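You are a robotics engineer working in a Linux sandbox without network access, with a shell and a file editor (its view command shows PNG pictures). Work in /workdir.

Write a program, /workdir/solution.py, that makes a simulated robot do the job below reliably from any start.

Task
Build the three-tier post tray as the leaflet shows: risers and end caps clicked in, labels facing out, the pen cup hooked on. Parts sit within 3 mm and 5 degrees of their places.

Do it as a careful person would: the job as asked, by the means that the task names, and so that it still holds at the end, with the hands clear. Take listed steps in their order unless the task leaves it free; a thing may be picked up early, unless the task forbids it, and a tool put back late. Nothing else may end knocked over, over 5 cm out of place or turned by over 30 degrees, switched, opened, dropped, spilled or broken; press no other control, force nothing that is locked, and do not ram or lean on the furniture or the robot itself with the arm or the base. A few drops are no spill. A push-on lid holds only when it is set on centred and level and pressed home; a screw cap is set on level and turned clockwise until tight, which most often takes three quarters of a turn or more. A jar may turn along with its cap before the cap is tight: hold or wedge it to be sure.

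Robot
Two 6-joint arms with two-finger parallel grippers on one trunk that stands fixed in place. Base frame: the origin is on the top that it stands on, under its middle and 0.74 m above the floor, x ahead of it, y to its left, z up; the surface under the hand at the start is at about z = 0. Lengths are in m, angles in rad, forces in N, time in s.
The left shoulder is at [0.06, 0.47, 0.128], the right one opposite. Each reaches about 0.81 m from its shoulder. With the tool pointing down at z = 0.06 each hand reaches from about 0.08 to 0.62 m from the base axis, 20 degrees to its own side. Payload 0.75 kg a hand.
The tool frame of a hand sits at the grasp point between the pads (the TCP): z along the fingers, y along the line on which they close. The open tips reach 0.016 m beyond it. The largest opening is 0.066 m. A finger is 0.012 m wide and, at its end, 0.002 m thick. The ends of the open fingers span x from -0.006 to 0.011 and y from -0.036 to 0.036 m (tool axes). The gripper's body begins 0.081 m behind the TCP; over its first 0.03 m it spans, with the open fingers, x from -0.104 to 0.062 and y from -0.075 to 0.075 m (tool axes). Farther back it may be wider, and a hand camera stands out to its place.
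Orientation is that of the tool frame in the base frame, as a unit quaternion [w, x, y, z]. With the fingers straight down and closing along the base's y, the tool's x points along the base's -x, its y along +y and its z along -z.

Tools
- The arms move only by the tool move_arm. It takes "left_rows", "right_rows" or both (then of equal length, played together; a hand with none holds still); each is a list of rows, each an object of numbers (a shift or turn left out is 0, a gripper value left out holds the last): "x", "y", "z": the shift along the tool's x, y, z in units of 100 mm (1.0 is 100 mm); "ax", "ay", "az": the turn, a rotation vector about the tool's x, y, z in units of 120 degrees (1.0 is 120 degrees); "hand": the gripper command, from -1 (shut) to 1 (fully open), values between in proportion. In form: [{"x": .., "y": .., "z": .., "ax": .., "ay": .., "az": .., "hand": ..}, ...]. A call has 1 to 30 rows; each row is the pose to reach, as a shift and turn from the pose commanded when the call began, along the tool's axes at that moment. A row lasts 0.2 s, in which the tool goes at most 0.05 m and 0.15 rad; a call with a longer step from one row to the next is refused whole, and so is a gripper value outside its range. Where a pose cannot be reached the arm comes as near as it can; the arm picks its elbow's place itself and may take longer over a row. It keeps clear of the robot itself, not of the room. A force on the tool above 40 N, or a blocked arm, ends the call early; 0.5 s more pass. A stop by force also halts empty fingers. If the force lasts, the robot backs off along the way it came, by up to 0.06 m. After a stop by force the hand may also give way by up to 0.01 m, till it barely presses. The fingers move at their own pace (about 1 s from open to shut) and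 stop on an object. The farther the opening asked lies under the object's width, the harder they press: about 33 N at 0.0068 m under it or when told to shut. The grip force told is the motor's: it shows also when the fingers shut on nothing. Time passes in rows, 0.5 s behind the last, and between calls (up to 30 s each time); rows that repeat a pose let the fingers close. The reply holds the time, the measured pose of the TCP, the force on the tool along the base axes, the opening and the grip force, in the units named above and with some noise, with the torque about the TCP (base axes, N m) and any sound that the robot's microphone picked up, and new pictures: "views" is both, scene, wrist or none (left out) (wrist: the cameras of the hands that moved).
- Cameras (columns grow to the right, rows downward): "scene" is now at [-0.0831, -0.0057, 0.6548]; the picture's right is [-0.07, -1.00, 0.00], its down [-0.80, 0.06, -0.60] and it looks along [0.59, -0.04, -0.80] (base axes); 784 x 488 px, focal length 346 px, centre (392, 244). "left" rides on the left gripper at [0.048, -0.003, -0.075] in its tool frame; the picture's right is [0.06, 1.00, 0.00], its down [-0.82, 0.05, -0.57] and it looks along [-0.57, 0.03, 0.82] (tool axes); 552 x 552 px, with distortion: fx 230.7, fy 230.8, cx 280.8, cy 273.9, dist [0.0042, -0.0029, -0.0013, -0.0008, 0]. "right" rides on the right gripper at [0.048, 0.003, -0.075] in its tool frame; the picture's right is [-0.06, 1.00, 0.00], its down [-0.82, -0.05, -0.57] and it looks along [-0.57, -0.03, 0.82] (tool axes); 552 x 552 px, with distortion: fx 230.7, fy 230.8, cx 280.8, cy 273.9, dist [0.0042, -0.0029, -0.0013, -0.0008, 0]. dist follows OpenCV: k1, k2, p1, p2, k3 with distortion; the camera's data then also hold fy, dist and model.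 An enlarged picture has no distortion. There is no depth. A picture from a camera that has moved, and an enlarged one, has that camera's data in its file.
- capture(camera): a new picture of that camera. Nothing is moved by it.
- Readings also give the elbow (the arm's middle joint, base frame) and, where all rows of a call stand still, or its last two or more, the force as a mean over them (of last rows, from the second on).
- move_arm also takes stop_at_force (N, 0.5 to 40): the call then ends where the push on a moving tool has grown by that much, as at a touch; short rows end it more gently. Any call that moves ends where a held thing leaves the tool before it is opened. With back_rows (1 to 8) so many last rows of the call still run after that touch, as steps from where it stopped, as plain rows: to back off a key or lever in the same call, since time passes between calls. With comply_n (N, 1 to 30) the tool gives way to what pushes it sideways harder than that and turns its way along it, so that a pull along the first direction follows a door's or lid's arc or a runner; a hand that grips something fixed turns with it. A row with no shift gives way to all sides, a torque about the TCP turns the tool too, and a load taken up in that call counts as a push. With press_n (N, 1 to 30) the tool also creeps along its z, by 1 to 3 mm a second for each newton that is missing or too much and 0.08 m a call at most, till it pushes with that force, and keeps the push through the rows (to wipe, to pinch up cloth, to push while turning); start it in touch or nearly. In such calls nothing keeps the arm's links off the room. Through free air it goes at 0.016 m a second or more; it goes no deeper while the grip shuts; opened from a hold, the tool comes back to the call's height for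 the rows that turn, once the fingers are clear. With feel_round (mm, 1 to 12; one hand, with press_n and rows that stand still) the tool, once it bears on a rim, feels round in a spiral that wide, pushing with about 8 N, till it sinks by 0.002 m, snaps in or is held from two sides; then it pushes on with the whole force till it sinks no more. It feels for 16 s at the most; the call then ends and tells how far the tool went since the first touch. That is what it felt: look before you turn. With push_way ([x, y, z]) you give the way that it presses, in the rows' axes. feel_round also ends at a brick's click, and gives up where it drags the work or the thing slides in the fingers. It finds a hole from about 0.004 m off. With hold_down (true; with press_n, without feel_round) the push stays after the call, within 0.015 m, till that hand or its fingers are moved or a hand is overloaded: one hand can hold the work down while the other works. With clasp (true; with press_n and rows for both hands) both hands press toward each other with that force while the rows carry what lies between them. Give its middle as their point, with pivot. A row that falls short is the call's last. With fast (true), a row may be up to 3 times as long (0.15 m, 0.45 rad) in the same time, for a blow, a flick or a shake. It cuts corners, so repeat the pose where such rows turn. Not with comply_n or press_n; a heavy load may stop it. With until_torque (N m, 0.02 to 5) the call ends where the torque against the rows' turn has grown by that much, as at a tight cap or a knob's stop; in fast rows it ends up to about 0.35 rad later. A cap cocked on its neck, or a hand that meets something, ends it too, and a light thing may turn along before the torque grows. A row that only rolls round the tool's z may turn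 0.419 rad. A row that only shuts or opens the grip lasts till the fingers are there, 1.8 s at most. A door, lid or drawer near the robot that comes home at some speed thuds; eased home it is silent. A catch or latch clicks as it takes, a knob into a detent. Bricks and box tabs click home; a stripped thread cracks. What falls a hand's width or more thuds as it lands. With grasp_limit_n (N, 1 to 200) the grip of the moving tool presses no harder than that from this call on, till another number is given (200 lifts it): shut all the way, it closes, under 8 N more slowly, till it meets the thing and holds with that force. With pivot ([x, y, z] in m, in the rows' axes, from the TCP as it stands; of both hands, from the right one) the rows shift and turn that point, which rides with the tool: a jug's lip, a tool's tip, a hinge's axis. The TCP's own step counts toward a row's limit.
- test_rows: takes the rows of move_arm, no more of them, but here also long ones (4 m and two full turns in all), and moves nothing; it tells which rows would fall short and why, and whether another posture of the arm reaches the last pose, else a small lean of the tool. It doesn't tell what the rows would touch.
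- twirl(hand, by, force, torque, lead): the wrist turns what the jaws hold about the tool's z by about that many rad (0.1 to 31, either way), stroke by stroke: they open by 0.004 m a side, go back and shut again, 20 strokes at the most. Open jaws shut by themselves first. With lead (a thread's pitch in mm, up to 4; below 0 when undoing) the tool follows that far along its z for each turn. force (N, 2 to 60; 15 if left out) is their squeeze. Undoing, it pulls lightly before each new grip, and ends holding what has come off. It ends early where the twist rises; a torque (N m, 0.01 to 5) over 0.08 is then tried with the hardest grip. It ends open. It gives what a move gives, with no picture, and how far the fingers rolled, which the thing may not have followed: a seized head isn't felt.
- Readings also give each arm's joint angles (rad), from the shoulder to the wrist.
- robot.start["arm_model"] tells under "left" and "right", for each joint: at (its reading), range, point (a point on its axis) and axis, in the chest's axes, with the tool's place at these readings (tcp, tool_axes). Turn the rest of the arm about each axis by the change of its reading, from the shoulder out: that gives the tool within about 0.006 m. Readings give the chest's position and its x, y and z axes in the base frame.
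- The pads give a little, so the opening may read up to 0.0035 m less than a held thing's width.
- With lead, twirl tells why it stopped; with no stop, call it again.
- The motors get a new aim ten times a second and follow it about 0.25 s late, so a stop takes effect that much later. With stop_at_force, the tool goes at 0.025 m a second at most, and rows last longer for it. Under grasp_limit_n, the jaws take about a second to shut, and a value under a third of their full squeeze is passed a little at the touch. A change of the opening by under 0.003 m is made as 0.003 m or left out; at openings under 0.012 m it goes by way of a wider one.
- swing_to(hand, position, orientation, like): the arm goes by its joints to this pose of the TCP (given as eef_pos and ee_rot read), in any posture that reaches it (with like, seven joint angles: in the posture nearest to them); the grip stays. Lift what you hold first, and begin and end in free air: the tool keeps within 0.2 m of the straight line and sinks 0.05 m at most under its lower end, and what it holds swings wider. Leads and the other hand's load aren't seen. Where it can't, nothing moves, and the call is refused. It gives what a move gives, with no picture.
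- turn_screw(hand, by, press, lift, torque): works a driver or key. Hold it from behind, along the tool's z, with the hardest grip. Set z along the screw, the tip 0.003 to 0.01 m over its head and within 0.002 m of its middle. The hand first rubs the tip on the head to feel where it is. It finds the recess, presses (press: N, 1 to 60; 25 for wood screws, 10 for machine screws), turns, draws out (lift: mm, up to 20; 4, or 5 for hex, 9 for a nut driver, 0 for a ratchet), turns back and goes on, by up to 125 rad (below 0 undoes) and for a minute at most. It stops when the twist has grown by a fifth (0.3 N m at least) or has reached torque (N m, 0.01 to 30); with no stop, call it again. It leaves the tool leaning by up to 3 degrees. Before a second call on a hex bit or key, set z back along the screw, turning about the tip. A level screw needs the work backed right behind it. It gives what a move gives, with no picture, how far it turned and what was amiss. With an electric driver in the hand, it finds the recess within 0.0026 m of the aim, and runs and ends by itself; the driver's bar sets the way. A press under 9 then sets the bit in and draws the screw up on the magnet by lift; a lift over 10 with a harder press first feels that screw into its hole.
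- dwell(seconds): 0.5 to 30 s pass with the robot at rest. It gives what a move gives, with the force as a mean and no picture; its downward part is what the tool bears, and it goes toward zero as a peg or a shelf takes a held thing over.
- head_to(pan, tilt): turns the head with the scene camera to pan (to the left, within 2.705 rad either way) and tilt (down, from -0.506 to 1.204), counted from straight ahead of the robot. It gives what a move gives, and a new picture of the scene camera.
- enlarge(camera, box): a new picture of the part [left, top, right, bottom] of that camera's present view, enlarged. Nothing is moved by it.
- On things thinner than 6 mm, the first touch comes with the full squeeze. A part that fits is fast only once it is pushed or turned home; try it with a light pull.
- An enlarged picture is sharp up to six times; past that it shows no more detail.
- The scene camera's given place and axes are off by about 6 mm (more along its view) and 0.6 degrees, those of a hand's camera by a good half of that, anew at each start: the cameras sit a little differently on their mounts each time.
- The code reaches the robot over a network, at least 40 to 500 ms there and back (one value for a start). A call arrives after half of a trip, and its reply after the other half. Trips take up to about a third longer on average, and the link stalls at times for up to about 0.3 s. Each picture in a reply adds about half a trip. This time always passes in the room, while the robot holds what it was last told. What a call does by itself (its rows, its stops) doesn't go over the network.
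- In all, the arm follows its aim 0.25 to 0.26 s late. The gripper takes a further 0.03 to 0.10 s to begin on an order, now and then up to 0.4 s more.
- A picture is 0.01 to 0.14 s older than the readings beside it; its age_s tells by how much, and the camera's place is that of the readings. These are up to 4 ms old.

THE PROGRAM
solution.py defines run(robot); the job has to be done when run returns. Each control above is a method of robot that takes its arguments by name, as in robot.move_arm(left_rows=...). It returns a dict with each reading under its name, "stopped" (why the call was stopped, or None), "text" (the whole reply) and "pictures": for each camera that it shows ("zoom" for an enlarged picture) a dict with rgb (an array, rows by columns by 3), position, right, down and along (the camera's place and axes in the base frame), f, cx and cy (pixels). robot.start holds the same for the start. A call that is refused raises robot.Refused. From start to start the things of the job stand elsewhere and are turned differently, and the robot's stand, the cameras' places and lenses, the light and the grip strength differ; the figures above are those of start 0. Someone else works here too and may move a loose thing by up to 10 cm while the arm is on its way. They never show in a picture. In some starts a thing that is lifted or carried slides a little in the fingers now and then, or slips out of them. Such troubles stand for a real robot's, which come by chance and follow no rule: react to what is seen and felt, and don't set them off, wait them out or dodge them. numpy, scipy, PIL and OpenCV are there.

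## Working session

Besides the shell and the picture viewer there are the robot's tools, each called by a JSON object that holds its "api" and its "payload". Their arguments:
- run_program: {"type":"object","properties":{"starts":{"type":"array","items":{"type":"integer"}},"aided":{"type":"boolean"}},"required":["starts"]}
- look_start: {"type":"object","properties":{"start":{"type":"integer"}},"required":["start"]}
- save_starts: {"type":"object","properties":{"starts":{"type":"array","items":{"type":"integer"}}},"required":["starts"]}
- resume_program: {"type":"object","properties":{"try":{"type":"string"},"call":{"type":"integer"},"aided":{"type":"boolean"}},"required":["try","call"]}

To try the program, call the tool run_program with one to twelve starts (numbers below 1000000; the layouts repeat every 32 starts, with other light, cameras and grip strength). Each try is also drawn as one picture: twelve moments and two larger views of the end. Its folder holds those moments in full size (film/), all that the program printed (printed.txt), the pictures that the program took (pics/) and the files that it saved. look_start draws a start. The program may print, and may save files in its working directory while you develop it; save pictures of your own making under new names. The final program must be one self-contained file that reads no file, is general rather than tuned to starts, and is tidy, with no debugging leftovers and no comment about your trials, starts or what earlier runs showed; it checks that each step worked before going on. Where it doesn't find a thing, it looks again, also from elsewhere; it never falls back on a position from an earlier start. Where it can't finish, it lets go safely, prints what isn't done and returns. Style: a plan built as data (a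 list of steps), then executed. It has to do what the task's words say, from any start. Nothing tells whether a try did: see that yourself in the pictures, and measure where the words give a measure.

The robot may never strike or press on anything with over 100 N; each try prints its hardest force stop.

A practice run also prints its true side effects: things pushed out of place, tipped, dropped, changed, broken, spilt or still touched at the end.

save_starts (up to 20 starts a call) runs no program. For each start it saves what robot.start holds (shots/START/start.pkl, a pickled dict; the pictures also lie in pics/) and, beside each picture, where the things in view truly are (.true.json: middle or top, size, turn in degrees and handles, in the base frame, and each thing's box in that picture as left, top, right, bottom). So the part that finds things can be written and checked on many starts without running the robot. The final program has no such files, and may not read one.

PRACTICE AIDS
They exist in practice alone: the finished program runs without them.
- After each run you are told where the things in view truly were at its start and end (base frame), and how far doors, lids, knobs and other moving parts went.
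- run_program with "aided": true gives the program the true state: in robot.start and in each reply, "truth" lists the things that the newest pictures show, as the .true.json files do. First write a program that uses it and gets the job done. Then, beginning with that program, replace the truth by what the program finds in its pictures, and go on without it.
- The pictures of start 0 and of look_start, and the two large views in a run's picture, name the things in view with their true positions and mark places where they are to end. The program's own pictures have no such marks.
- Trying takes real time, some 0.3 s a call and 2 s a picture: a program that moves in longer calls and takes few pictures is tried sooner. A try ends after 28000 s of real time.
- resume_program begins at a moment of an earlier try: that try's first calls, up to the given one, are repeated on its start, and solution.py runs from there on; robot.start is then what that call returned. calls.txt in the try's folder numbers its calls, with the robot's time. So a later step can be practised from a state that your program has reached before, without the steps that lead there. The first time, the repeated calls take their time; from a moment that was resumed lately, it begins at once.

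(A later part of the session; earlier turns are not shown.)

```bash
cd /workdir && cat src/d_parts.py src/f_cell.py
```

```text
# ---------------------------------------------------------------- the parts of the kit

BOSSES = ((122, -62), (122, 62), (-122, 62), (-122, -62))
TRAY_HEIGHT, RISER_LENGTH, PEG_LENGTH, FOOT_HEIGHT, RACK_HEIGHT = 32, 55, 11, 3, 16
RACK_HOLES = [(x, 112.5 - 45 * k) for x in (24, -24) for k in range(6)]
STAND_SLOTS, GUIDES = (-15.5, 15.5), (-37, 37)


def tray_shape(rgb, foot=0, guides=()):
    """Origin under the middle of the floor; the low front wall is at -y."""
    shape = Shape().box((-113, 113), (-80, 80), (0, 3), np.array(rgb) * 0.9, 0.67)
    shape.box((-113, 113), (-80, -77), (3, 22), rgb).box((-113, 113), (77, 80), (3, TRAY_HEIGHT), rgb)
    for side in (-1, 1):
        shape.box((side * 110, side * 113), (-77, 77), (3, TRAY_HEIGHT), rgb)
    for x, y in BOSSES:
        shape.cone(x, y, (-foot, TRAY_HEIGHT), (10, 10), rgb)
        shape.cone(x, y, (TRAY_HEIGHT, TRAY_HEIGHT + 0.02), (4.6, 4.6), HOLE)
    for x in guides:
        for side in (-1, 1):
            shape.box((x + side * 3.5, x + side * 5), (71, 77), (3, TRAY_HEIGHT), rgb)
            shape.box((x + side * 3.5, x + side * 5), (-77, -71), (3, 22), rgb)
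    return shape.done()


def peg(shape, root, way, rgb):
    neck, tip = root + way * (PEG_LENGTH - 3), root + way * PEG_LENGTH
    shape.cone(0, 0, (root, neck)[::way], (3.9, 3.9), rgb)
    return shape.cone(0, 0, (neck, tip)[::way], (3.9, 1.9)[::way], rgb)


def riser_shape():
    """Origin in the middle, axis along z."""
    half = RISER_LENGTH / 2
    return peg(peg(Shape().cone(0, 0, (-half, half), (8, 8), STEEL), half, 1, STEEL), -half, -1, STEEL).done()


def cap_shape():
    """Origin where the peg leaves the head."""
    shape = Shape().cone(0, 0, (0, 10.5), (10, 10), SOOT).cone(0, 0, (10.5, 15.5), (10, 7), SOOT)
    return peg(shape, 0, -1, SOOT).done()


def label_shape(rgb):
    """Origin under the middle of its slot; the text is at -y."""
    shape = Shape().box((-27, 27), (-4, 4), (14, 28), rgb).box((-26.7, 26.7), (-2, 2), (0.3, 14), np.array(rgb) * 0.25)
    return shape.box((-27, 27), (-4, -2), (0, 14), rgb).box((-27, 27), (2, 4), (0, 14), rgb).done()


def divider_shape():
    return Shape().box((-1.5, 1.5), (-76, 76), (0, 44), WHITE, 0.55).done()


def cup_shape():
    """Origin under the middle of its body; the hook is at -x."""
    shape = Shape().box((-19.3, 19.3), (-23.5, 23.5), (1, 2), HOLE).box((-19.3, 19.3), (-23.5, 23.5), (0, 1), GREY)
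    for a in (-1, 1):
        shape.box((a * 19.3, a * 21.3), (-23, 23), (0, 70), GREY, trim=0.1)
        shape.box((-19, 19), (a * 23.5, a * 25.5), (0, 70), GREY, trim=0.1)
        for b in (-1, 1):
            shape.cone(a * 19.2, b * 23.4, (0, 69.9), (2.1, 2.1), GREY)
    shape.box((-30.3, -21.3), (-18, 18), (67.4, 70), GREY)
    return shape.box((-30.3, -27.3), (-18, 18), (51.5, 70), GREY).done()


def rack_shape():
    return Shape().box((-40, 40), (-130, 130), (0, RACK_HEIGHT), WOOD).done()


def stand_shape():
    """Origin between the two slots for the dividers."""
    shape = Shape().box((-59.4, 25.6), (-130, 130), (0, 5), WOOD).box((-48.3, -44.9), (-125, 125), (5, 28.5), WOOD)
    for x in STAND_SLOTS:
        for side in (-1, 1):
            shape.box((x + side * 1.8, x + side * 5.9), (-60, 60), (5, 18.4), WOOD)
    return shape.done()


def plan_shape():
    """The view from above on the leaflet. Origin in the middle of the board's lower edge; the print is at -x."""
    return Shape().box((-0.2, 0), (-142, -48), (13, 81), ORANGE).done()


def board_shape():
    return Shape().box((0.1, 20), (-213, 213), (0, 306), WHITE).done()


@dataclass(eq=False)
class Kind:
    """How a kind of thing lies, is held and is fitted. Lengths in mm.

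    rests: its turns at rest on a level top, the usual one first. turns: motions that map it on itself.
    holds: grasp point, axis along which the fingers close, width, and how much worse the hold is;
    from 1 on, a hold serves only to move the part. tilt: the hand's best slant.
    keys: points that have to meet their seat, within slack (x, y). entry: the way from first touch to home.
    stand_off: from the first touch to where the part waits. push: force (N) through the grip at home.
    """

    rests: tuple = (rz(0),)
    turns: tuple = (rz(0),)
    holds: tuple = ()
    tilt: float = 0.0
    keys: tuple = ()
    slack: tuple = (0.9, 0.9)
    entry: float = PEG_LENGTH
    stand_off: tuple = (0, 0, 15)
    push: float = 0.0

    def approach(self, seat):
        """The way from a seat, posed on the table, to where the part waits before it goes in."""
        return seat[:3, :3] @ (self.entry * UP + self.stand_off) * MM


QUARTER, OVER = math.pi / 2, rx(math.pi)
SPINS = tuple(rz(k * 15 * DEG) for k in range(24))
CLOSING = {"x": rz(QUARTER), "y": rz(0), "z": rx(QUARTER)}
FIXED, LEAFLET = Kind(), Kind(rests=(ry(0.515),))
TRAY = Kind(holds=(((0, -78.5, 17), "y", 3, 0), ((0, 78.5, 23), "y", 3, 0), ((-111.5, 0, 23), "x", 3, 0.4),
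                   ((111.5, 0, 23), "x", 3, 0.4)),
            keys=tuple((x, y, 0) for x, y in BOSSES), slack=(1.3, 1.3), stand_off=(0, 0, 25), push=5)
RISER = Kind(rests=(rx(QUARTER),), turns=SPINS + tuple(turn @ OVER for turn in SPINS),
             holds=(((0, 0, 16), "y", 16, 0),), tilt=0.5, keys=((0, 0, -RISER_LENGTH / 2 - PEG_LENGTH),), push=17)
CAP = Kind(rests=(rx(QUARTER), OVER), turns=SPINS, holds=(((0, 0, 6), "y", 20, 0), ((0, 0, -8), "y", 7.8, 1.5)),
           tilt=0.4, keys=((0, 0, -PEG_LENGTH),), push=17)
LABEL = Kind(rests=(rz(0), rx(QUARTER), rx(-QUARTER), OVER),
             holds=(((0, 0, 21), "y", 8, 0), ((0, 0, 14), "x", 54, 1), ((0, 0, 14), "z", 28, 1)),
             tilt=0.2, keys=((-27, 0, 0), (27, 0, 0)), slack=(1.5, 0.7), entry=14, push=6)
DIVIDER = Kind(rests=(ry(QUARTER),), turns=(rz(0), rz(math.pi)), holds=(((0, 0, 35), "x", 3, 0),),
               keys=((0, -76, 0), (0, 76, 0)), slack=(1.2, 0.8), entry=29, push=5)
CUP = Kind(rests=(rz(0), rx(QUARTER), rx(-QUARTER), ry(QUARTER), ry(-QUARTER + 0.13), OVER),
           holds=(((0, 0, 58), "y", 51, 0), ((20.3, 0, 62), "x", 2, 0.3), ((0, -24.5, 62), "y", 2, 0.4),
                  ((0, 24.5, 62), "y", 2, 0.4), ((0, 0, 32), "y", 51, 1), ((0, 0, 28), "x", 42.6, 1)),
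           keys=((-29, -18, 51.5), (-29, 18, 51.5)), slack=(0.9, 1.5), entry=16, stand_off=(20, 0, 12))


class Part(Frame):
    """A thing on the table, with its main colour and the range of brightness in which that shows."""

    def __init__(self, name, kind, shape, rgb, light=(0.45, 1.35)):
        super().__init__(name, np.eye(4), None, shape, kind is RISER)
        self.kind, self.rgb, self.light = kind, rgb, light
        self.lost, self.read, self.clicked, self.fitted = True, kind is not LABEL, False, False
        self.backdrop, self.origin, self.searches, self.moves = None, None, 0, 0

    def resting(self, turn, middle, level=0.0):
        """Its pose with this turn on a level, its middle over the given point."""
        x, y, _ = middle - apply(turn, self.shape.middle)
        return shift(x, y, level - min(apply(turn, self.shape.hull)[:, 2].min(), 0)) @ turn

    @property
    def middle(self):
        return apply(self.world, self.shape.middle)


def kit():
    """All things of the job by name, in the order in which they are looked for."""
    parts = [Part("blue tray", TRAY, tray_shape(BLUE), BLUE), Part("orange tray", TRAY, tray_shape(ORANGE, 0, GUIDES), ORANGE),
             Part("black tray", TRAY, tray_shape(BLACK, FOOT_HEIGHT), BLACK, (0.15, 1.35)),
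             Part("leaflet", LEAFLET, plan_shape(), ORANGE, (0.4, 1.1)),
             Part("rack", FIXED, rack_shape(), WOOD), Part("stand", FIXED, stand_shape(), WOOD)]
    for number, (x, y) in enumerate(RACK_HOLES):
        if number < 8:
            part = Part(f"riser {number + 1}", RISER, riser_shape(), STEEL, (0.4, 1.5))
        else:
            part = Part(f"end cap {number - 7}", CAP, cap_shape(), SOOT, (0.25, 2.0))
        part.local, part.parent, part.lost = place(x, y, RACK_HEIGHT + RISER_LENGTH / 2 * (number < 8)), parts[4], False
        parts.append(part)
    for number, x in enumerate(STAND_SLOTS):
        part = Part(f"divider {number + 1}", DIVIDER, divider_shape(), WHITE, (0.4, 1.3))
        part.local, part.parent, part.lost = place(x, 0, 5), parts[5], False
        parts.append(part)
    parts.append(Part("pen cup", CUP, cup_shape(), GREY, (0.3, 1.15)))
    parts += [Part(name + " label", LABEL, label_shape(rgb), rgb)
              for name, rgb in (("green", GREEN), ("yellow", YELLOW), ("red", RED))]
    return {part.name: part for part in parts}

# ---------------------------------------------------------------- both arms, the cameras and the room

class Cell:
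    """The robot with what it knows of the table: looks, and moves clear of everything."""

    def __init__(self, robot):
        self.link, self.world = Link(robot), World()
        self.arms = self.link.arms = [Arm(self.link, self.world, side) for side in ("left", "right")]
        self.head = self.world.add(Frame("head", camera_pose(robot.start["pictures"]["scene"])), np.zeros(6))
        self.eye = self.world.add(Frame("eye", np.eye(4), self.head), doubt(7, 7, 0.7, 0.7))
        room = Shape().box((-150, 60), (-60, 60), (0, 30), GREY).box((-150, 35), (-35, 35), (0, 700), GREY)
        for side in (-1, 1):
            room.box((-150, 10), (side * 405, side * 535), (0, 75), GREY)
            for height, radius in ((10, 106), (85, 68), (260, 52)):
                room.cone(60, side * 470, (0, height), (radius, radius), GREY)
        self.parts = kit()
        for part in self.parts.values():
            self.world.add(part, doubt(0.5, 0.3, 0.8, 0.5))
        self.board = Frame("leaflet's board", np.eye(4), self.parts["leaflet"], board_shape())
        wall = Shape().box((190, 300), (-1100, 1100), (0, 900), WHITE).done()
        self.fixtures = [Frame("robot", np.eye(4), None, room.done()), self.board,
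                         Frame("wall", inv(LEAFLET.rests[0]), self.board, wall)]
        self.overview, self.gains, self.chance = None, {}, np.random.default_rng(1)

    def other(self, arm):
        return self.arms[1 - self.arms.index(arm)]

    @property
    def movables(self):
        """The parts that lie about on the table."""
        return [part for part in self.world.things if part.parent is None and part.kind.holds and not part.fitted]

    def view(self, picture, camera):
        view = View(picture, camera)
        for arm in self.arms:
            arm.cover(view)
        return view

    def capture(self, arm=None):
        name = arm.side if arm else "scene"
        reply = self.link.call("capture", camera=name)
        if not arm:
            self.head.local = camera_pose(reply["pictures"][name])
        view = self.view(reply["pictures"][name], arm.camera if arm else self.eye)
        if not arm:
            self.overview = view
        return view

    def enlarge(self, view, points, most=5.0):
        """A closer picture, from the camera of the view, that holds these points."""
        pixels = np.clip(view.pixels(points)[0], 0, view.size)
        zoom = np.clip((view.size / (np.ptp(pixels, axis=0) + 16)).min(), 1.01, most)
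        size = np.rint(view.size / zoom)
        corner = np.clip(np.rint((pixels.min(0) + pixels.max(0) - size) / 2), 0, view.size - size)
        name = next((arm.side for arm in self.arms if arm.camera is view.camera), "scene")
        reply = self.link.call("enlarge", camera=name, box=[int(k) for k in (*corner, *(corner + size))])
        return self.view(reply["pictures"]["zoom"], view.camera)

    def fit(self, views, focus):
        """Fits all that shows, leaving out what does not match; tells the share of matched edges of each focus."""
        world = self.world
        wanted = [thing for thing in world.things if any(view.shows(thing) for view in views)]
        for thing in wanted:
            world.loosen(thing, doubt(0.1, 0.05, 0.03, 0.03) * (1 if thing.parent is None else 0.3))
        coarsest = 1.0
        for view in views:
            for thing in focus:
                depth = view.pixels(apply(thing.world, thing.shape.middle))[1]
                coarsest = max(coarsest, 0.45 * world.unsure(thing, view.camera) * view.f / max(depth, 0.06))
        saved = world.saved()
        world.fit(views, wanted, min(coarsest, 12))
        support = {thing: world.support(thing) for thing in wanted}
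        matched = [thing for thing, (due, share) in support.items() if share > 0.15 or due < 8]
        if len(matched) < len(wanted):
            world.restore(saved)
            world.fit(views, matched, min(coarsest, 12))
        return [support.get(thing, (0, 0)) for thing in focus]

    def look(self, arm, *focus):
        return self.fit([self.capture(arm)], focus)

    def close_up(self, *things):
        return self.enlarge(self.overview, np.vstack([apply(thing.world, thing.shape.corners) for thing in things]))

    def watch(self, *focus):
        return self.fit([self.close_up(*focus)], focus)

    def clearance(self, arm, joints, opening, held=None, skip=()):
        """Least gap between the arm, with a held (shape, pose in the hand), and all things but the skipped ones."""
        tool, centres, radii = arm.balls(joints, opening)
        limbs = len(centres) - len(FINGER_DOTS) * 2 - len(PALM_DOTS)
        own = np.arange(len(centres)) >= len(centres) - limbs
        if held:
            dots = apply(tool @ held[1], held[0].dots)
            centres, radii = np.vstack([centres, dots]), np.append(radii, np.zeros(len(dots)))
            own = np.append(own, np.zeros(len(dots), bool))
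        least = min((centres[:, 2] - radii).min(), 0.05)
        for thing in self.world.things + self.fixtures:
            if thing in skip or thing.rides(arm.hand) or not thing.known:
                continue
            local, shape = apply(inv(thing.world), centres), thing.shape
            near = np.maximum(shape.least - local, local - shape.most).max(1) - radii < least
            if thing is self.fixtures[0]:
                near &= ~own
            if near.any():
                least = min(least, (shape.distance(local[near]) - radii[near]).min())
        other = self.other(arm)
        _, others, sizes = other.balls(other.joints, other.opening)
        gaps = np.linalg.norm(centres[::3, None] - others[::3], axis=2) - radii[::3, None] - sizes[::3]
        return min(least, gaps.min() - 0.03)

    def route(self, arm, goal, opening):
        """Joint readings of a free way to the goal, by way of raised postures or a searched detour where needed."""
        held = arm.held and (arm.held.shape, arm.held.local)

        def gap(joints):
            return self.clearance(arm, joints, opening, held)

        def free(first, second):
            count = 2 + int(np.abs((second - first) * (0.7, 0.7, 0.5, 0.2, 0.25, 0.2)).sum() / 0.025)
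            return all(gap(joints) >= min([0.022] + [room - 0.3 * abs(room) - 0.001 + 0.03 * norm(joints - end)
                                                     for end, room in ends])
                       for joints in np.linspace(first, second, count + 1)[1:])

        def ladder(joints):
            """Ways to postures one above the other: straight up as far as the arm reaches, then leaning back."""
            ways = [[joints]]
            for rise in (0.035, 0.04, 0.05, 0.06, 0.07):
                last = ways[-1][-1]
                upright = arm.solve(shift(z=rise) @ arm.balls(last, 0)[0], 0.04)
                back = np.clip(last + rise * np.array([0, -2.5, 0.5, 0, 2, 0]), LOWEST - 0.04, HIGHEST + 0.04)
                rung = next((rung for rung in [upright, back][int(not upright[2] > 0.6):] if free(last, rung)), None)
                if rung is None:
                    break
                ways.append(ways[-1] + [rung])
            return ways

        def shortened(way):
            if len(way) < 3:
                return way
            skip = next(k for k in range(len(way) - 1, 0, -1) if k == 1 or free(way[0], way[k]))
            return way[:1] + shortened(way[skip:])

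        ends = [(joints, gap(joints)) for joints in (arm.joints, goal)]
        if free(arm.joints, goal):
            return [goal]
        outs, ins = trees = ladder(arm.joints), ladder(goal)
        for a, b in sorted(np.ndindex(len(outs), len(ins)), key=sum)[1:]:
            if free(outs[a][-1], ins[b][-1]):
                return outs[a][1:] + ins[b][::-1]
        for turn in range(600):
            target = self.chance.dirichlet((0.6, 0.6, 0.6)) @ [arm.joints, goal, PARKED] + self.chance.normal(0, 0.25, 6)
            way = min(trees[turn % 2], key=lambda way: norm(way[-1] - target))
            step = np.clip(way[-1] + unit(target - way[-1]) * self.chance.uniform(0.08, 0.5), LOWEST, HIGHEST)
            if free(way[-1], step):
                trees[turn % 2].append(way + [step])
                rest = min(trees[1 - turn % 2], key=lambda other: norm(other[-1] - step))
                if free(step, rest[-1]):
                    return shortened((way + [step] + rest[::-1])[::-1 if turn % 2 else 1])[1:]
        raise Stopped(f"no free way for the {arm.side} arm")

    def travel(self, arm, goal, opening=None):
        other = self.other(arm)
        if not other.parked and goal is not PARKED:
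            self.travel(other, PARKED)
        if not arm.anchored:
            arm.anchor()
        arm.follow(self.route(arm, goal, max(arm.opening, opening or 0)), opening)
```

```bash
cd /workdir && cat src/e_arm.py
```

```text
# ---------------------------------------------------------------- arms

LINKS = (((0, 0, 0), 2), ((0, 0, 0), 1), ((0.0596, 0, 0.3), 1), ((0, 0, 0.3), 2), ((0, 0, 0), 1), ((0, 0, 0), 2))
TOOL = shift(0, 0, 0.1997)
LOWEST = np.array([-2.0, -1.2, 0.25, -1.9, 0.3, -2.85])
HIGHEST = np.array([2.0, 1.17, 2.7, 1.9, 2.12, 2.85])
WIDEST = 0.066


def chain(foot, joints):
    """The frames of the six links."""
    frames = []
    for (offset, axis), angle in zip(LINKS, joints):
        link = spin(axis, angle)
        link[:3, 3] = offset
        foot = foot @ link
        frames.append(foot)
    return frames


def jacobian(foot, joints):
    frames = chain(foot, joints)
    axes = np.array([frame[:3, axis] for frame, (_, axis) in zip(frames, LINKS)])
    levers = (frames[-1] @ TOOL)[:3, 3] - np.array([frame[:3, 3] for frame in frames])
    return np.vstack([np.cross(axes, levers).T, axes.T])


def solve(wrists):
    """Joint angles, elbow up, that give the last link these poses over the foot; not a number out of reach."""
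    x, y, z = np.moveaxis(wrists[..., :3, 3], -1, 0)
    upper, fore, crook = math.hypot(0.0596, 0.3), 0.3, math.atan2(0.0596, 0.3)
    cosine = (x * x + y * y + z * z - upper ** 2 - fore ** 2) / (2 * upper * fore)
    bend, waist = np.arccos(np.where(np.abs(cosine) <= 1, cosine, np.nan)), np.arctan2(y, x)
    shoulder = np.arctan2(np.hypot(x, y), z) - np.arctan2(fore * np.sin(bend), upper + fore * cosine) - crook
    pitch = shoulder + bend + crook
    a, b, c, d = np.cos(waist), np.sin(waist), np.cos(pitch), np.sin(pitch)
    back = np.stack([a * c, b * c, -d, -b, a, 0 * a, a * d, b * d, c], -1).reshape(np.shape(x) + (3, 3))
    rest = back @ wrists[..., :3, :3]
    return np.stack([waist, shoulder, bend + crook, np.arctan2(rest[..., 1, 2], rest[..., 0, 2]),
                     np.arccos(np.clip(rest[..., 2, 2], -1, 1)), np.arctan2(rest[..., 2, 1], -rest[..., 2, 0])], -1)


FINGER_LINES = np.array([[[-15.2, 3.45, -18.1], [-2.8, 0, 16.7]], [[-2.8, 0, 16.7], [5.2, 0, 16.7]],
                         [[5.95, 3.0, 19.1], [13.4, 16.5, -15.4]]]) * MM
FINGER_HULL = np.array([[5.2, 0, 16.7], [5.2, 2, 16.7], [-2.8, 0, 16.7], [-29, 6.5, -50], [-16, 6, -69], [24, 5, -44],
                        [26, 23, -43], [19, 26, -58], [17, 26, -69], [15, 18, -20]]) * MM
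FINGER_CUTS = np.array([[-69, -17, 18, 6, 26], [-46, -28, 26, 5, 23], [-17, -15, 14, 2, 16], [16.5, -3, 5.2, 0, 2]]) * MM
FINGER_DOTS = np.array([(x, y, z) for z in np.array([16.5, 11, 6, 0, -6, -12, -18, -26, -35, -46, -58, -69]) * MM
                        for cut in [[np.interp(z, FINGER_CUTS[:, 0], column) for column in FINGER_CUTS.T[1:]]]
                        for x in np.linspace(*cut[:2], 3 if z > 0.008 else 5) for y in cut[2:]])
PALM_BOXES = np.array([[[-104, -28, -125], [62, 28, -81]], [[-30, -75, -115], [30, 75, -81]],
                       [[36, -24, -95], [64, 24, -64]]]) * MM
PALM_DOTS = np.vstack([lattice(low + 0.012, high - 0.012, 0.022) for low, high in PALM_BOXES])
LIMBS = ((0, (0, 0, -0.09), (0, 0, 0), 0.07), (1, (0, 0, 0), (0, 0, 0.29), 0.05), (2, (0, 0, 0), (0, 0, 0.15), 0.05),
         (3, (0, 0, -0.12), (0, 0, 0), 0.045), (5, (0, 0, 0.03), (0, 0, 0.07), 0.05))
STIFFNESS = np.array([43.0, 200.0, 210.0, 15.0, 66.0, 10.0])
MASSES = ((1, (0.02, 0, 0.2), 0.8), (3, (0, 0, -0.12), 0.9), (5, (0, 0, 0.1), 1.0))
SAG = np.array([0.0, 0.0025, 0.0018, 0.021, 0.015, 0.0])
PLAY = np.array([0.0044, 0.004, 0.0042, 0.0026, 0.0023, 0.005])
PARKED = np.array([0.0, -0.6, 1.75, 0.0, 1.9, 0.0])


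def strain(joints):
    """How awkward a posture is."""
    margin = np.minimum(joints - LOWEST, HIGHEST - joints)
    return ((0.45 / (joints[..., 2] - 0.19)) ** 2 + (0.3 / joints[..., 4]) ** 2 + ((0.05 / margin) ** 2).sum(-1) +
            0.15 * joints[..., 3] ** 2 + 0.03 * joints[..., 5] ** 2)


def fingers(points, opening):
    return [points * (1, side, 1) + (0, side * opening / 2, 0) for side in (-1, 1)]


class Stopped(Exception):
    """A step went wrong and has to be begun anew."""


class Blocked(Stopped):
    """A step cannot be done the way it was begun."""


class Link:
    """The line to the robot. It hands each reply's readings to the arms and counts the clicks that are heard."""

    def __init__(self, robot):
        self.robot, self.arms, self.clicks = robot, [], 0

    def call(self, name, **arguments):
        reply = getattr(self.robot, name)(**arguments)
        self.clicks += any(word in str(reply.get("heard")) for word in ("snap", "click"))
        for arm in self.arms:
            if arm.side + "_eef_pos" in reply:
                arm.read(reply)
        return reply


class Arm:
    """One arm: its readings, where its links truly are, and its moves."""

    def __init__(self, link, world, side):
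        self.link, self.world, self.side, robot = link, world, side, link.robot
        sign = 1 if side == "right" else -1
        self.signs = np.array([sign, 1, 1, sign, 1, sign])
        self.mount = shift(*np.add(robot.start["chest position"], (0.06, -sign * 0.47, 0)))
        self.joints, self.links, self.held, self.grasp, self.gripped = np.zeros(6), [], None, None, 0.0
        self.foot = frame = world.add(Frame(side + " foot", self.mount), doubt(1.5, 1.5, 0.1, 0.1))
        for (offset, axis), unsure in zip(LINKS, (0.015, 0.012, 0.012, 0.03, 0.03, 0.04)):
            frame = Frame(side + " link", shift(*offset), frame)
            self.links.append(world.add(frame, np.eye(6)[3 + axis] * unsure, frame.world))
        self.hand = world.add(Frame(side + " hand", TOOL, frame), doubt(1.5, 1.5, 0.4, 0.4))
        self.read(robot.start)
        self.lens = inv(self.nominal(self.joints)) @ camera_pose(robot.start["pictures"][side])
        self.camera = world.add(Frame(side + " camera", self.lens, self.hand), np.zeros(6))
        self.aim, self.anchored, self.trim, self.stick, self.load = self.joints, False, np.zeros(6), np.zeros(6), 0.0

    def nominal(self, joints):
        return chain(self.mount, joints)[-1] @ TOOL

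    @property
    def parked(self):
        return np.abs(self.joints - PARKED).max() < 0.1

    @property
    def holding(self):
        return self.opening > max(self.gripped - 0.004, 0.45 * self.gripped)

    @property
    def offsets(self):
        """True joint angles less the readings."""
        angles = [math.atan2(link.local[(axis + 2) % 3, (axis + 1) % 3], link.local[(axis + 1) % 3, (axis + 1) % 3])
                  for link, (_, axis) in zip(self.links, LINKS)]
        return wrap(angles - self.joints)

    def read(self, reply):
        joints = np.delete(reply[self.side + "_joint angles"], 2) * self.signs
        w, x, y, z = reply[self.side + "_ee_rot"]
        tool = self.nominal(joints)
        miss = np.concatenate([reply[self.side + "_eef_pos"] - tool[:3, 3],
                               rotvec(Rotation.from_quat([x, y, z, w]).as_matrix() @ tool[:3, :3].T)])
        weight = np.repeat([5, 0.6], 3)
        rows = jacobian(self.mount, joints) * weight[:, None]
        joints = joints + np.linalg.solve(rows.T @ rows + np.eye(6), rows.T @ (miss * weight))
        travel = min(norm(joints - self.joints), 0.5)
        for link, (_, axis), change, slack in zip(self.links, LINKS, joints - self.joints, (1, 1, 1, 2, 2, 2)):
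            link.local = link.local @ spin(axis, change)
            if travel > 0.002:
                self.world.loosen(link, np.eye(6)[3 + axis] * slack * (0.001 + 0.004 * travel ** 0.5), link.world)
        self.joints, self.opening = joints, reply[self.side + "_opening"]
        self.force, self.squeeze = np.array(reply[self.side + "_force"]), reply[self.side + "_grip_force"]

    def solve(self, tools, spare=0.0):
        """The readings at which the hand truly has these poses; not a number out of the joints' range."""
        joints = solve(inv(self.foot.local) @ tools @ inv(self.hand.local)) - self.offsets
        return np.where(((joints > LOWEST - spare) & (joints < HIGHEST + spare)).all(-1, keepdims=True), joints, np.nan)

    def reach(self, tool):
        joints = self.solve(tool, 0.04)
        if np.isnan(joints).any():
            raise Stopped(f"the {self.side} arm cannot reach that far")
        return joints

    def balls(self, joints, opening):
        """The hand's true pose at these readings, and centres and radii of balls that fill the arm."""
        frames = chain(self.foot.local, joints + self.offsets)
        tool = frames[-1] @ self.hand.local
        parts = [(apply(tool, np.vstack(fingers(FINGER_DOTS, opening))), 0.0), (apply(tool, PALM_DOTS), 0.018)]
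        parts += [(apply(frames[link], np.linspace(a, b, 2 + int(norm(np.subtract(a, b)) / 0.04))), radius)
                  for link, a, b, radius in LIMBS[1:]]
        return tool, np.vstack([p for p, _ in parts]), np.concatenate([np.full(len(p), r) for p, r in parts])

    def cover(self, view):
        """Marks the pixels that this arm may hide."""
        hand, own = self.hand.world, view.camera is self.camera
        hulls = [apply(hand, hull) for hull in fingers(FINGER_HULL, self.opening)]
        if own:
            hulls.append(apply(hand, [[x, y, z] for x, z in ((-0.02, -0.069), (0, -0.085)) for y in (-0.2, 0.2)]))
        else:
            hulls += [apply(hand, lattice(low, high, 1)) for low, high in PALM_BOXES]
            ball = np.array([unit(way) for way in lattice((-1, -1, -1), (1, 1, 1), 1)])
            hulls += [np.vstack([apply(self.links[link].world, end + ball * radius) for end in (a, b)])
                      for link, a, b, radius in LIMBS]
            hulls.append(apply(self.foot.world, np.vstack([RING * 0.112 - (0, 0, z) for z in (0.128, 0.11)])))
        mask = np.zeros_like(view.covered)
        for hull in hulls:
            pixels, depth = view.pixels(hull)
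            if own or depth.min() > 0.02:
                cv2.fillConvexPoly(mask, cv2.convexHull(np.rint(np.clip(pixels, -2e4, 2e4)).astype(np.int32)), 1)
        width = 2 * int(1 + view.f * (0.0065 if own else 0.004)) + 1
        view.covered |= cv2.dilate(mask, np.ones((width, width), np.uint8))

    def find_fingers(self, view):
        """Sets the camera's place on the hand by the outline of the open fingers; tells how well that matched."""
        points, tangents = [], []
        for side, lines in zip((-1, 1), fingers(FINGER_LINES, self.opening)):
            for (a, b), count in zip(lines, (14, 7, 14)):
                points.append(a + np.linspace(0.12, 0.88, count)[:, None] * (b - a))
                tangents.append(np.tile((b - a) * side, (count, 1)))
        points, tangents = np.vstack(points), np.vstack(tangents)

        def placed(change):
            return shift(*change[:3]) @ self.lens @ pose(rot(change[3:]))

        def pixels(change, places=points):
            local = apply(inv(placed(change)), places)
            return local[..., :2] / local[..., 2:] * view.f + view.centre

        change, grey = np.zeros(6), view.tones(0.7).mean(2)
        along = pixels(change, points + tangents * 0.001) - pixels(change)
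        across = (along / np.linalg.norm(along, axis=1)[:, None])[:, ::-1] * (1, -1)
        for step, count in ((2, 6), (0.7, 3)):
            tries = lattice(*(np.full(3, k * count * step * MM) for k in (-1, 1)), step * MM * 1.001)
            at = pixels(change, points - tries[:, None])
            rise = view.sample(tone(grey), at + across * step * 2) - view.sample(tone(grey), at - across * step * 2)
            change[:3] += tries[np.clip(rise, -1, 3).sum(1).argmax()]
        for width in (3, 2, 1.5):
            spots = np.arange(-width, width + 0.01, 0.1)[:, None]
            strip = pixels(change)[:, None] + across[:, None] * spots
            rise = view.sample(grey, strip + across[:, None] / 2) - view.sample(grey, strip - across[:, None] / 2)
            found, weight = strip[np.arange(len(strip)), rise.argmax(1)], np.clip(rise.max(1) / 15, 0, 1)
            change = least_squares(lambda x: np.concatenate([
                np.arcsinh(((pixels(x) - found) * across).sum(1) * weight / 0.3), x[:3] / 0.004, x[3:] / 0.005]),
                change, x_scale=0.001).x
        match = np.mean((np.abs(((pixels(change) - found) * across).sum(1)) < 0.6) & (weight > 0.5))
        return match, placed(change)

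    def rows(self, aims):
        """Joint aims through the given ones, close enough to each other for one row each."""
        result, last = [], self.aim
        for aim in aims:
            ways = [self.nominal(joints) for joints in np.linspace(last, aim, 7)]
            steps = np.array([twist(inv(a) @ b) for a, b in zip(ways, ways[1:])])
            longest = max(np.linalg.norm(steps[:, :3], axis=1).max() / 0.042,
                          np.linalg.norm(steps[:, 3:], axis=1).max() / 0.135)
            result += list(np.linspace(last, aim, 2 + int(6 * longest))[1:])
            last = aim
        return result

    def anchor(self):
        """Makes the commanded pose known again. Rows are given from it, and a stop changes it."""
        self.aim, self.anchored = self.balance(self.joints)[0], True
        tool = self.nominal(self.aim)
        x, y, z, w = Rotation.from_matrix(tool[:3, :3]).as_quat()
        try:
            self.link.call("swing_to", hand=self.side, position=tool[:3, 3].tolist(), orientation=[w, x, y, z],
                      like=np.insert(self.joints * self.signs, 2, 0).tolist())
        except self.link.robot.Refused:
            self.aim = self.joints

    def play(self, aims, opening=None):
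        """Runs through joint aims."""
        if not self.anchored:
            self.anchor()
        aims = self.rows(aims)
        for first in range(0, len(aims), 30):
            start, rows = inv(self.nominal(self.aim)), []
            for aim in aims[first:first + 30]:
                step = twist(start @ self.nominal(aim)) / np.repeat([0.1, 120 * DEG], 3)
                rows.append(dict(zip(("x", "y", "z", "ax", "ay", "az"), step.tolist())))
                if opening is not None:
                    rows[-1]["hand"] = float(np.clip(2 * opening / WIDEST - 1, -1, 1))
            reply = self.link.call("move_arm", **{self.side + "_rows": rows})
            self.aim = aim
            if reply["stopped"]:
                self.aim, self.anchored = self.joints, False
                raise Stopped(f"the {self.side} arm stopped: {reply['stopped']}")

    def balance(self, joints):
        """The aim that just bears the arm's weight at these readings, and how far past it each joint gives way."""
        frames, weights = chain(self.mount, joints), np.zeros(6)
        loads = list(MASSES)
        if self.held:
            loads.append((5, apply(TOOL @ self.held.local, self.held.shape.middle), 2 * self.load))
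        for link, point, mass in loads:
            x, y, _ = apply(frames[link], point)
            for k, (frame, (_, axis)) in enumerate(zip(frames[:link + 1], LINKS)):
                weights[k] += 9.81 * mass * ((x - frame[0, 3]) * frame[1, axis] - (y - frame[1, 3]) * frame[0, axis])
        return joints + self.trim - SAG * weights, PLAY + self.stick + 0.001 * np.abs(weights)

    def follow(self, path, opening=None, learn=0.4):
        """Runs through joint readings, aiming past each joint's play, and learns from where the arm comes to rest."""
        middle, play = self.balance(self.joints)
        aims, way = [], np.clip((self.aim - middle) / play, -1, 1)
        for last, joints in zip([self.joints, *path], path):
            way = np.where(np.abs(joints - last) > 0.0006, np.sign(joints - last), way * 0.3)
            middle, play = self.balance(joints)
            aims.append(middle + way * play)
        self.play(aims + aims[-1:], opening)
        miss = path[-1] - self.joints
        if learn:
            far = norm((jacobian(self.mount, self.joints) @ miss)[:3]) > 0.004
            self.trim = np.clip(self.trim + (0.75 if far else learn) * miss * (np.abs(way) > 0.5), -0.04, 0.04)
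            self.stick = np.clip(self.stick + 0.1 * way * np.clip(miss, -0.006, 0.006), -0.0015, 0.003)

    def line(self, tool, gap=0.012):
        """Joint readings along the straight way to a true pose of the hand."""
        start = self.hand.world
        count = 1 + int(norm(tool[:3, 3] - start[:3, 3]) / gap)
        return [self.reach(blend(start, tool, (k + 1) / count)) for k in range(count)]

    def move(self, tool, opening=None, learn=0.3, gap=0.012):
        self.follow(self.line(tool, gap), opening, learn)

    def grip(self, opening):
        if not self.anchored:
            self.anchor()
        self.play([self.aim] * 3, opening)

    def push(self, forces, point, joints=None):
        """Presses down at a point with one force after the other, from these readings."""
        joints = self.joints if joints is None else joints
        torques = jacobian(self.mount, joints).T @ np.concatenate([-UP, np.cross(point - self.hand.world[:3, 3], -UP)])
        middle, play = self.balance(joints)
        aims = [middle + torques * force / STIFFNESS + np.clip(torques * force / (STIFFNESS * play), -1, 1) * play
                for force in forces]
        self.play(aims + aims[-1:])

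    def relax(self, opening=None):
        self.play([self.balance(self.joints)[0]] * 2, opening)
```

```bash
cd /workdir && cat src/g_find.py src/h_grasp.py
```

```text
# ---------------------------------------------------------------- finding things

HUES = (BLUE, ORANGE, GREEN, YELLOW, RED, WOOD)
WORK_AREA = np.array([(0.045, -0.62), (0.72, 0.62)])


def colour_gap(tones, rgb, dim, bright):
    """How far tones are from a colour in any light between dim and bright."""
    target = tone(np.asarray(rgb, float))
    least, most = (np.linalg.norm(tone(np.multiply(rgb, k)), axis=-1) / np.linalg.norm(target, axis=-1) for k in (dim, bright))
    light = np.clip((tones * target).sum(-1) / (target * target).sum(-1), least, most)
    return np.linalg.norm(tones - light[..., None] * target, axis=-1)


def hue_gap(tones, rgb, dim=0.45, bright=1.35):
    """The same, allowing for the sheen that makes a colour paler at a glancing view."""
    return np.min([colour_gap(tones, np.multiply(rgb, 1 - sheen) + 130 * sheen, dim, bright) + sheen
                   for sheen in (0, 0.2, 0.4)[:3 if rgb in HUES[:-1] else 1]], axis=0)


class Sketch:
    """A window of a view on a coarse grid: its colours in white light, and what the known things show there."""

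    def __init__(self, cell, view, step, window=None):
        low, high = np.clip(window, 0, view.size - 1) if window else ((0, 0), view.size - 1)
        self.view, self.step, self.corner = view, step, np.array(low, float)
        self.pixels = np.stack(np.meshgrid(*(np.arange(a, b + 0.01, step) for a, b in zip(low, high))), -1)
        self.things, size = cell.world.things + [cell.board][:cell.board.known], self.pixels.shape[:2]
        which, _, depth, _ = view.render(self.things, self.pixels.reshape(-1, 2))
        self.which = which.reshape(size)
        eye, rays = view.camera.world[:3, 3], view.rays(self.pixels)
        self.points = eye + rays * np.minimum(depth.reshape(size), eye[2] / np.maximum(-rays[..., 2], 0.01))[..., None]
        self.open = view.clear(self.pixels, 0) & ~self.showing(cell.board) & ~self.showing(cell.parts["leaflet"])
        self.open &= ((self.points[..., :2] > WORK_AREA[0]) & (self.points[..., :2] < WORK_AREA[1])).all(-1)
        rgb = view.sample(view.tones(0.3 + 0.25 * step), self.pixels)
        bare = rgb[self.open & (self.which < 0)]
        if view.camera not in cell.gains and len(bare):
            cell.gains[view.camera] = TABLE_RGB / np.median(bare[bare.sum(1) > 0.8 * np.median(bare.sum(1))], axis=0)
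        self.tones = tone(rgb * cell.gains.get(view.camera, 1))

    def showing(self, thing):
        return np.isin(self.which, [number for number, other in enumerate(self.things) if other.rides(thing)])

    def likeness(self, part, change=None):
        """From -1 to 1, how much each point shows the part and not what would be there without it."""
        rivals = [hue_gap(self.tones, rgb) for rgb in HUES if rgb != part.rgb]
        rivals.append(colour_gap(self.tones, GREY, 0.1, 2.4) if part.rgb in HUES else np.full(self.open.shape, 2.5))
        behind = colour_gap(self.tones, TABLE_RGB, 0.62, 1.35)
        for number in np.unique(self.which[self.open & (self.which >= 0)]):
            thing, at = self.things[number], ndimage.binary_dilation(self.which == number, np.ones((3, 3)))
            behind[at] = np.minimum(behind[at], hue_gap(self.tones[at], thing.rgb, *thing.light) - 0.15)
        if change is not None:
            changed = change(self.points)
            behind = np.where(np.isnan(changed), behind, changed - 0.8)
        score = np.clip(2 * (np.min([*rivals, behind], axis=0) - hue_gap(self.tones, part.rgb, *part.light)), -1, 1)
        foreign = np.clip(behind - 1, np.where(self.which < 0, -1, -0.5), 0.25)
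        return (np.maximum(score, foreign) * self.open).astype(np.float32)

    def outline(self, shape, where):
        """The mask of a shape at a pose, and the grid point of the mask's corner."""
        hulls = [(self.view.pixels(apply(where, hull))[0] - self.corner) / self.step for hull in shape.hulls]
        low, high = np.floor(np.vstack(hulls).min(0)), np.ceil(np.vstack(hulls).max(0))
        mask = np.zeros(np.minimum(high - low + 1, 400).astype(int)[::-1], np.uint8)
        for hull in hulls:
            cv2.fillConvexPoly(mask, cv2.convexHull(np.rint((hull - low) * 16).astype(np.int32)), 1, cv2.LINE_8, 4)
        return mask.astype(np.float32), low


def changes(cell, part, view):
    """A function that tells how much the overview has changed at some points since it last showed the part."""
    before = part.backdrop
    if before is None or view.camera is not cell.eye:
        return None
    now = cell.overview
    gap = np.linalg.norm(tone(now.tones(0.8)) - tone(before.view.tones(0.8)), axis=2)
    old = cv2.resize(before.showing(part).astype(np.uint8), tuple(now.size), interpolation=cv2.INTER_NEAREST)
    gap[(cv2.dilate(old, np.ones((9, 9), np.uint8)) | before.view.covered) > 0] = np.nan
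    return lambda points: now.sample(gap, now.pixels(points)[0])


def spots(cell, part, view, count=4):
    """The points in a view that look most like the part."""
    sketch = Sketch(cell, view, 2)
    away = np.median(view.pixels(sketch.points)[1])
    size = math.sqrt(np.prod(np.sort(part.shape.most - part.shape.least)[1:])) * view.f / away / sketch.step
    score = cv2.GaussianBlur(np.maximum(sketch.likeness(part, changes(cell, part, view)) - 0.25, 0), (0, 0), max(0.3 * size, 1))
    peaks = np.nonzero((score == ndimage.maximum_filter(score, 3 + int(size))) & (score > max(0.35 * score.max(), 0.04)))
    return sketch.points[peaks][np.argsort(-score[peaks])[:count]]


def guesses(cell, part, view, spot):
    """Poses near a spot in which the part's outline covers its colour best, each with how well it does."""
    pixel, away = view.pixels(spot)
    radius = part.shape.radius * view.f / away
    reach = radius * 1.6 + 0.012 * view.f / away
    sketch = Sketch(cell, view, max(1, round(radius / 32)), (pixel - reach, pixel + reach))
    score = sketch.likeness(part, changes(cell, part, view))
    score = cv2.morphologyEx(cv2.medianBlur(score, 3), cv2.MORPH_CLOSE, np.ones((5, 5), np.uint8))
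    near = (score > 0.3) & (np.linalg.norm(sketch.pixels - pixel, axis=2) < reach)
    if near.sum() < 20:
        return []
    level = np.percentile(sketch.points[near][:, 2], 30) if part.shape.radius < 0.09 else 0.0
    score, found = np.pad(score, 24), []
    for rest in part.kind.rests:
        ring = []
        for yaw in np.arange(0, 360, 6 if part.shape.radius > 0.06 else 10) * DEG:
            height = apply(part.resting(rz(yaw) @ rest, spot, level), part.shape.middle)[2]
            mask, corner = sketch.outline(part.shape, part.resting(rz(yaw) @ rest, view.on_level(pixel, height), level))
            if (np.array(mask.shape) <= score.shape).all():
                _, best, _, at = cv2.minMaxLoc(cv2.matchTemplate(score, mask, cv2.TM_CCORR))
                middle = view.on_level(pixel + (at - corner - 24) * sketch.step, height)
                ring.append((best / max(near.sum(), 0.6 * mask.sum()), part.resting(rz(yaw) @ rest, middle, level)))
        peaks = [each for k, each in enumerate(ring) if each[0] >= max(ring[k - 1][0], ring[(k + 1) % len(ring)][0])]
        found += sorted(peaks, key=lambda each: -each[0])[:5]
    return sorted(found, key=lambda each: -each[0])


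def try_pose(cell, part, view, where):
    """Fits the part from a guessed pose; tells how many of its edge points should show, and the share that does."""
    world, big = cell.world, part.shape.radius > 0.09
    unsure = doubt(40, 0.3, 0.15, 6) if big else doubt(25, 2, 3, 10)
    world.put(part, where, None, unsure)
    family = [thing for thing in world.things if thing.rides(part)]
    away = view.pixels(part.middle)[1]
    world.fit([view], family, np.clip(part.shape.radius * view.f / away / 45, 2, 6))
    return world.support(*family)


def raise_clear(cell, part, view):
    """Moves a small part toward the camera until it lies on what it would else be sunk in."""
    way = view.camera.world[:3, 3] - part.middle
    others = [thing for thing in cell.world.things if thing is not part and thing.shape.radius > 0.09]
    for rise in np.arange(7 * (part.shape.radius < 0.09)) * MM:
        dots = apply(part.world, part.shape.dots) + way * rise / way[2]
        if all(thing.shape.distance(apply(inv(thing.world), dots)).min() > -0.8 * MM for thing in others):
            part.local = shift(*way * rise / way[2]) @ part.local
            break


def ink(view, label):
    """Whether the label's face that is turned to the camera bears text, and which face that is; None if edge on."""
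    way = unit(apply(inv(label.world), view.camera.world[:3, 3]) - label.shape.middle)
    side = np.sign(way[1])
    pixels, away = view.pixels(apply(label.world, lattice((-0.012, side * 0.004, 0.007), (0.012, side * 0.004, 0.021), 0.0006)))
    if abs(way[1]) * 0.028 * view.f / away.mean() < 11 or abs(way[1]) < 0.11 or view.clear(pixels).mean() < 0.9:
        return None, side
    grey = view.sample(view.tones(0.5), pixels).sum(1) + 20
    dark, bright = np.percentile(grey, (12, 88))
    log('   ink',round(abs(way[1]),2),round(bright/dark,2))
    return bright > 1.3 * dark, side


def read_label(cell, label, view):
    """Turns the label's frame so that the text is at -y, if the view shows that."""
    text, side = ink(view, label)
    if text is not None:
        label.read = True
        if text == (side > 0):
            cell.world.turn(label, rz(math.pi))


def search(cell, part, view):
    """Looks for a lost part in a view and in enlargements of it; tells whether it is found."""
    world, best = cell.world, None
    for spot in spots(cell, part, view):
        close = cell.enlarge(view, spot + lattice(*np.outer((-1, 1), (1, 1, 0.3)) * part.shape.radius, 9), 6)
        poses = guesses(cell, part, close, spot)
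        saved = world.saved()
        for cover, where in poses:
            if cover > max(0.2, 0.7 * poses[0][0]):
                due, share = try_pose(cell, part, close, where)
                merit = cover + share * (1 + 0.15 * math.log(max(due, 1) / 50))
                log('   guess',part.name,twist(where)[:3]*1e3,round(heading(where)/DEG),round(lean(where)/DEG),'cover %.2f due %d share %.2f merit %.2f'%(cover,due,share,merit))
                if share > 0.25 and due > 10 and (not best or merit > best[0]):
                    best = merit, world.saved(), close
                world.restore(saved)
        if best and best[0] > 1.25:
            break
    if not best or best[0] < 0.7:
        return False
    world.restore(best[1])
    cell.fit([best[2]], [part])
    raise_clear(cell, part, best[2])
    part.fitted, part.read = False, part.kind is not LABEL
    if not part.read:
        read_label(cell, part, best[2])
    return True


def check(cell, part):
    """Looks closely whether a thing is still where it was; if it is not, it is lost."""
    view = cell.close_up(part)
    cell.world.loosen(part, doubt(1, 0, 0, 0.5) * (part.parent is None))
    cell.fit([view], [part])
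    edges = Edges(view, cell.world.things, [thing for thing in cell.world.things if thing.rides(part)], 1)
    due, met = np.sum([(0, 0)] + [edges.support(thing) for thing in edges.things], axis=0)
    log("check", part.name, due, met / max(due, 1))
    part.lost = due > 10 and met < 0.2 * due


def back_in_place(cell, part):
    """Whether a part that was lost from the hand has stayed where it was taken from."""
    if part.origin:
        cell.world.put(part, *part.origin, doubt(1.5, 1, 2, 2))
        (due, share), = cell.watch(part)
        log("origin", part.name, due, share)
        part.lost, part.origin = due < 10 or share < 0.35, None
    return not part.lost

# ---------------------------------------------------------------- choosing grasps

HOVER = 0.035 * UP
BACKS = [(back * MM, spread * MM) for spread in (20, 10) for back in (0, 4, 8, 11, 13, 14.5, 16, 17.5)]
PALM_CORNERS = np.array([(-0.104, 0, -0.081), (0.062, 0, -0.081), (0.064, 0, -0.064)])


@dataclass
class Grasp:
    """An arm, the pose of its hand in a part's frame, the part's width there, and where the part is to go."""

    arm: Arm
    tool: np.ndarray
    width: float
    opening: float
    start: np.ndarray
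    end: np.ndarray
    cost: float


def grips(kind, fitting):
    """All poses of a hand on a kind of part, with the width and the price of each."""
    most = 11 if fitting or kind is TRAY else 17 if kind is RISER else 31
    rows = [(place(*point) @ CLOSING[axis] @ rz(flip * DEG) @ ry(math.pi - tilt), width * MM, worse)
            for point, axis, width, worse in kind.holds if worse < 1 or not fitting
            for flip in (0, 180)[:1 if len(kind.turns) > 2 else 2] for tilt in np.arange(-most, most + 1) * 0.1]
    return (np.array(column) for column in zip(*rows))


def ease(arm, tools, tilt=0.0, lift=HOVER):
    """The price of each pose of the hand, reached from above; infinite where it cannot be."""
    prices = np.full(tools.shape[:-2], np.inf)
    fair = (tools[..., 2, 2] < -0.42) & (np.abs(tools[..., 2, 1]) < 0.3)
    fair &= (tools[..., 2, :3] @ PALM_CORNERS.T).min(-1) + tools[..., 2, 3] > -0.003
    tools = tools[fair]
    slant = np.arctan2(-tools[:, 2, 0], -tools[:, 2, 2])
    price = np.maximum(strain(arm.solve(tools)), strain(arm.solve(shift(*lift) @ tools)))
    prices[fair] = np.nan_to_num(price + (slant - tilt) ** 2 + 2 * np.minimum(slant, 0) ** 2, nan=np.inf)
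    return prices


def hold_prices(arm, kind, poses, tools, lift=HOVER):
    """For each pose of a part and each grip, the price of the best way to hold it so."""
    return ease(arm, np.array(poses)[:, None, None] @ (np.array(kind.turns) @ tools[:, None]), kind.tilt, lift).min(2)


def first_free(cell, arm, tools, prices, openings, skip=(), lift=HOVER, need=0.0012):
    """Price and index of the best pose in which the hand touches nothing, with a price on small gaps."""
    best = None
    for index in zip(*np.unravel_index(np.argsort(prices, axis=None)[:10], prices.shape)):
        if prices[index] >= (best[0] if best else np.inf):
            break
        gap = np.inf
        for way, opening in [(0 * lift, opening) for opening in openings] + [(lift, openings[0])]:
            if gap >= need:
                gap = min(gap, cell.clearance(arm, arm.solve(shift(*way) @ tools[index]), opening, skip=skip))
        if gap >= need and (not best or prices[index] + need / gap < best[0]):
            best = prices[index] + need / gap, index
    return best


def choose_grasp(cell, part, ends, prices=(0.0,), fitting=False, skip=()):
    """The best grasp to take a part from where it is to one of some poses; None if there is none."""
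    kind, turns, ends = part.kind, np.array(part.kind.turns), np.array(ends)
    tools, widths, worse = grips(kind, fitting)
    lift = kind.approach(ends[0]) if fitting else HOVER
    bounds = np.array([worse + hold_prices(arm, kind, [part.world], tools)[0] +
                       (hold_prices(arm, kind, ends, tools, lift) + np.array(prices)[:, None]).min(0) for arm in cell.arms])
    best = None
    for side, number in zip(*np.unravel_index(np.argsort(bounds, axis=None)[:70], bounds.shape)):
        arm, width = cell.arms[side], widths[number]
        if bounds[side, number] + 0.15 >= (best.cost if best else np.inf):
            break
        for back, spread in BACKS:
            extra = worse[number] + (back / (0.012 if kind is TRAY else 0.025)) ** 2 + 60 * (0.02 - spread)
            if best and bounds[side, number] - worse[number] + extra + 0.1 >= best.cost:
                continue
            tool, opening = tools[number] @ shift(z=-back), min(width + spread, WIDEST)
            starts, finals = part.world @ turns @ tool, ends[:, None] @ turns @ tool
            start = first_free(cell, arm, starts, ease(arm, starts, kind.tilt), [opening], skip)
            final = start and first_free(cell, arm, finals, ease(arm, finals, kind.tilt, lift) + np.array(prices)[:, None],
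                                         [opening, width + 0.004], (part, *skip), lift)
            if final and (not best or extra + start[0] + final[0] < best.cost):
                best = Grasp(arm, tool, width, opening, turns[start[1]], ends[final[1][0]], extra + start[0] + final[0])
    return best


class Floor:
    """A map of the bare table: how far each point is from the nearest thing."""

    CELL = 0.003

    def __init__(self, footprints):
        taken = np.ones(np.ceil(np.ptp(WORK_AREA, axis=0) / self.CELL).astype(int)[::-1], np.uint8)
        for points in footprints:
            cv2.fillConvexPoly(taken, cv2.convexHull(np.rint((points[:, :2] - WORK_AREA[0]) / self.CELL).astype(np.int32)), 0)
        self.map = (ndimage.distance_transform_edt(taken) - ndimage.distance_transform_edt(1 - taken)) * self.CELL

    def room(self, points):
        """The least distance of the points along the last axis but one."""
        cells = np.clip(np.rint((points[..., :2] - WORK_AREA[0]) / self.CELL), 0, np.array(self.map.shape[::-1]) - 1)
        return self.map[cells[..., 1].astype(int), cells[..., 0].astype(int)].min(-1)


def footprint(thing, where=None):
    return apply(thing.world if where is None else where, thing.shape.hull)


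def floor_without(cell, parts):
    things = [thing for thing in cell.world.things + [cell.board] if not any(thing.rides(part) for part in parts)]
    return Floor([footprint(thing) for thing in things] + cell.fixtures[0].shape.hulls)


def free_poses(cell, part, reserved):
    """Poses in which a part can be laid down on the bare table, away from the reserved floor, with their prices."""
    floor, spots = floor_without(cell, [part]), lattice((0.1, -0.36, 0), (0.54, 0.36, 0), 0.015)
    room, apart = floor.room(spots[:, None]), Floor(reserved).room(spots[:, None]) if part.kind is not TRAY else 1.0
    radius, big = part.shape.radius, part.kind is TRAY
    prices = 0.03 / np.maximum(room - radius * (0.4 if big else 1), 1e-4) + 0.06 / np.maximum(apart - radius, 1e-4)
    prices = prices + 1.5 * np.linalg.norm(spots - part.middle, axis=1)
    poses, costs = [], []
    for _ in range(7):
        spot, price = spots[prices.argmin()], prices.min()
        prices[np.linalg.norm(spots - spot, axis=1) < (0.03 if big else 0.09)] = np.inf
        for rest in part.kind.rests[:4]:
            for yaw in np.arange(0, 360, 15) * DEG:
                where = part.resting(rz(yaw) @ rest, spot)
                if price < 6 and lean(rest) < 2 and floor.room(apply(where, part.shape.dots)) > 0.012:
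                    poses.append(where)
                    costs.append(price)
    return np.array(poses), np.array(costs)


def way_round(cell, part, goal, reserved, fitting):
    """A grasp to lay a part down so that it gets to its goal from there with the fewest further grasps."""
    kind, turns = part.kind, np.array(part.kind.turns)
    poses, prices = free_poses(cell, part, reserved)
    if not len(poses):
        return None

    def table(places, fitting):
        tools, _, worse = grips(kind, fitting)
        return np.hstack([hold_prices(arm, kind, places, tools) + worse / 2 for arm in cell.arms])

    def last(arm, tool, width, worse):
        tools, lift = goal @ turns @ tool @ shift(z=-0.013), kind.approach(goal)
        found = first_free(cell, arm, tools, ease(arm, tools, kind.tilt, lift), [width + 0.01], cell.movables, lift)
        return found[0] + worse / 2 if found else np.inf

    loose = table(poses, False)
    direct = (table(poses, fitting) + [last(arm, *grip) for arm in cell.arms for grip in zip(*grips(kind, fitting))]).min(1)
    further = np.array([((row + loose).min(1) + prices + direct).min() for row in loose]) + 4
    prices = prices + np.minimum(direct, further)
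    total = (table([part.world], False) + loose).min(1) + prices
    best = [index for index in np.argsort(total)[:40] if np.isfinite(total[index])]
    return best and choose_grasp(cell, part, poses[best], prices[best]) or None
```

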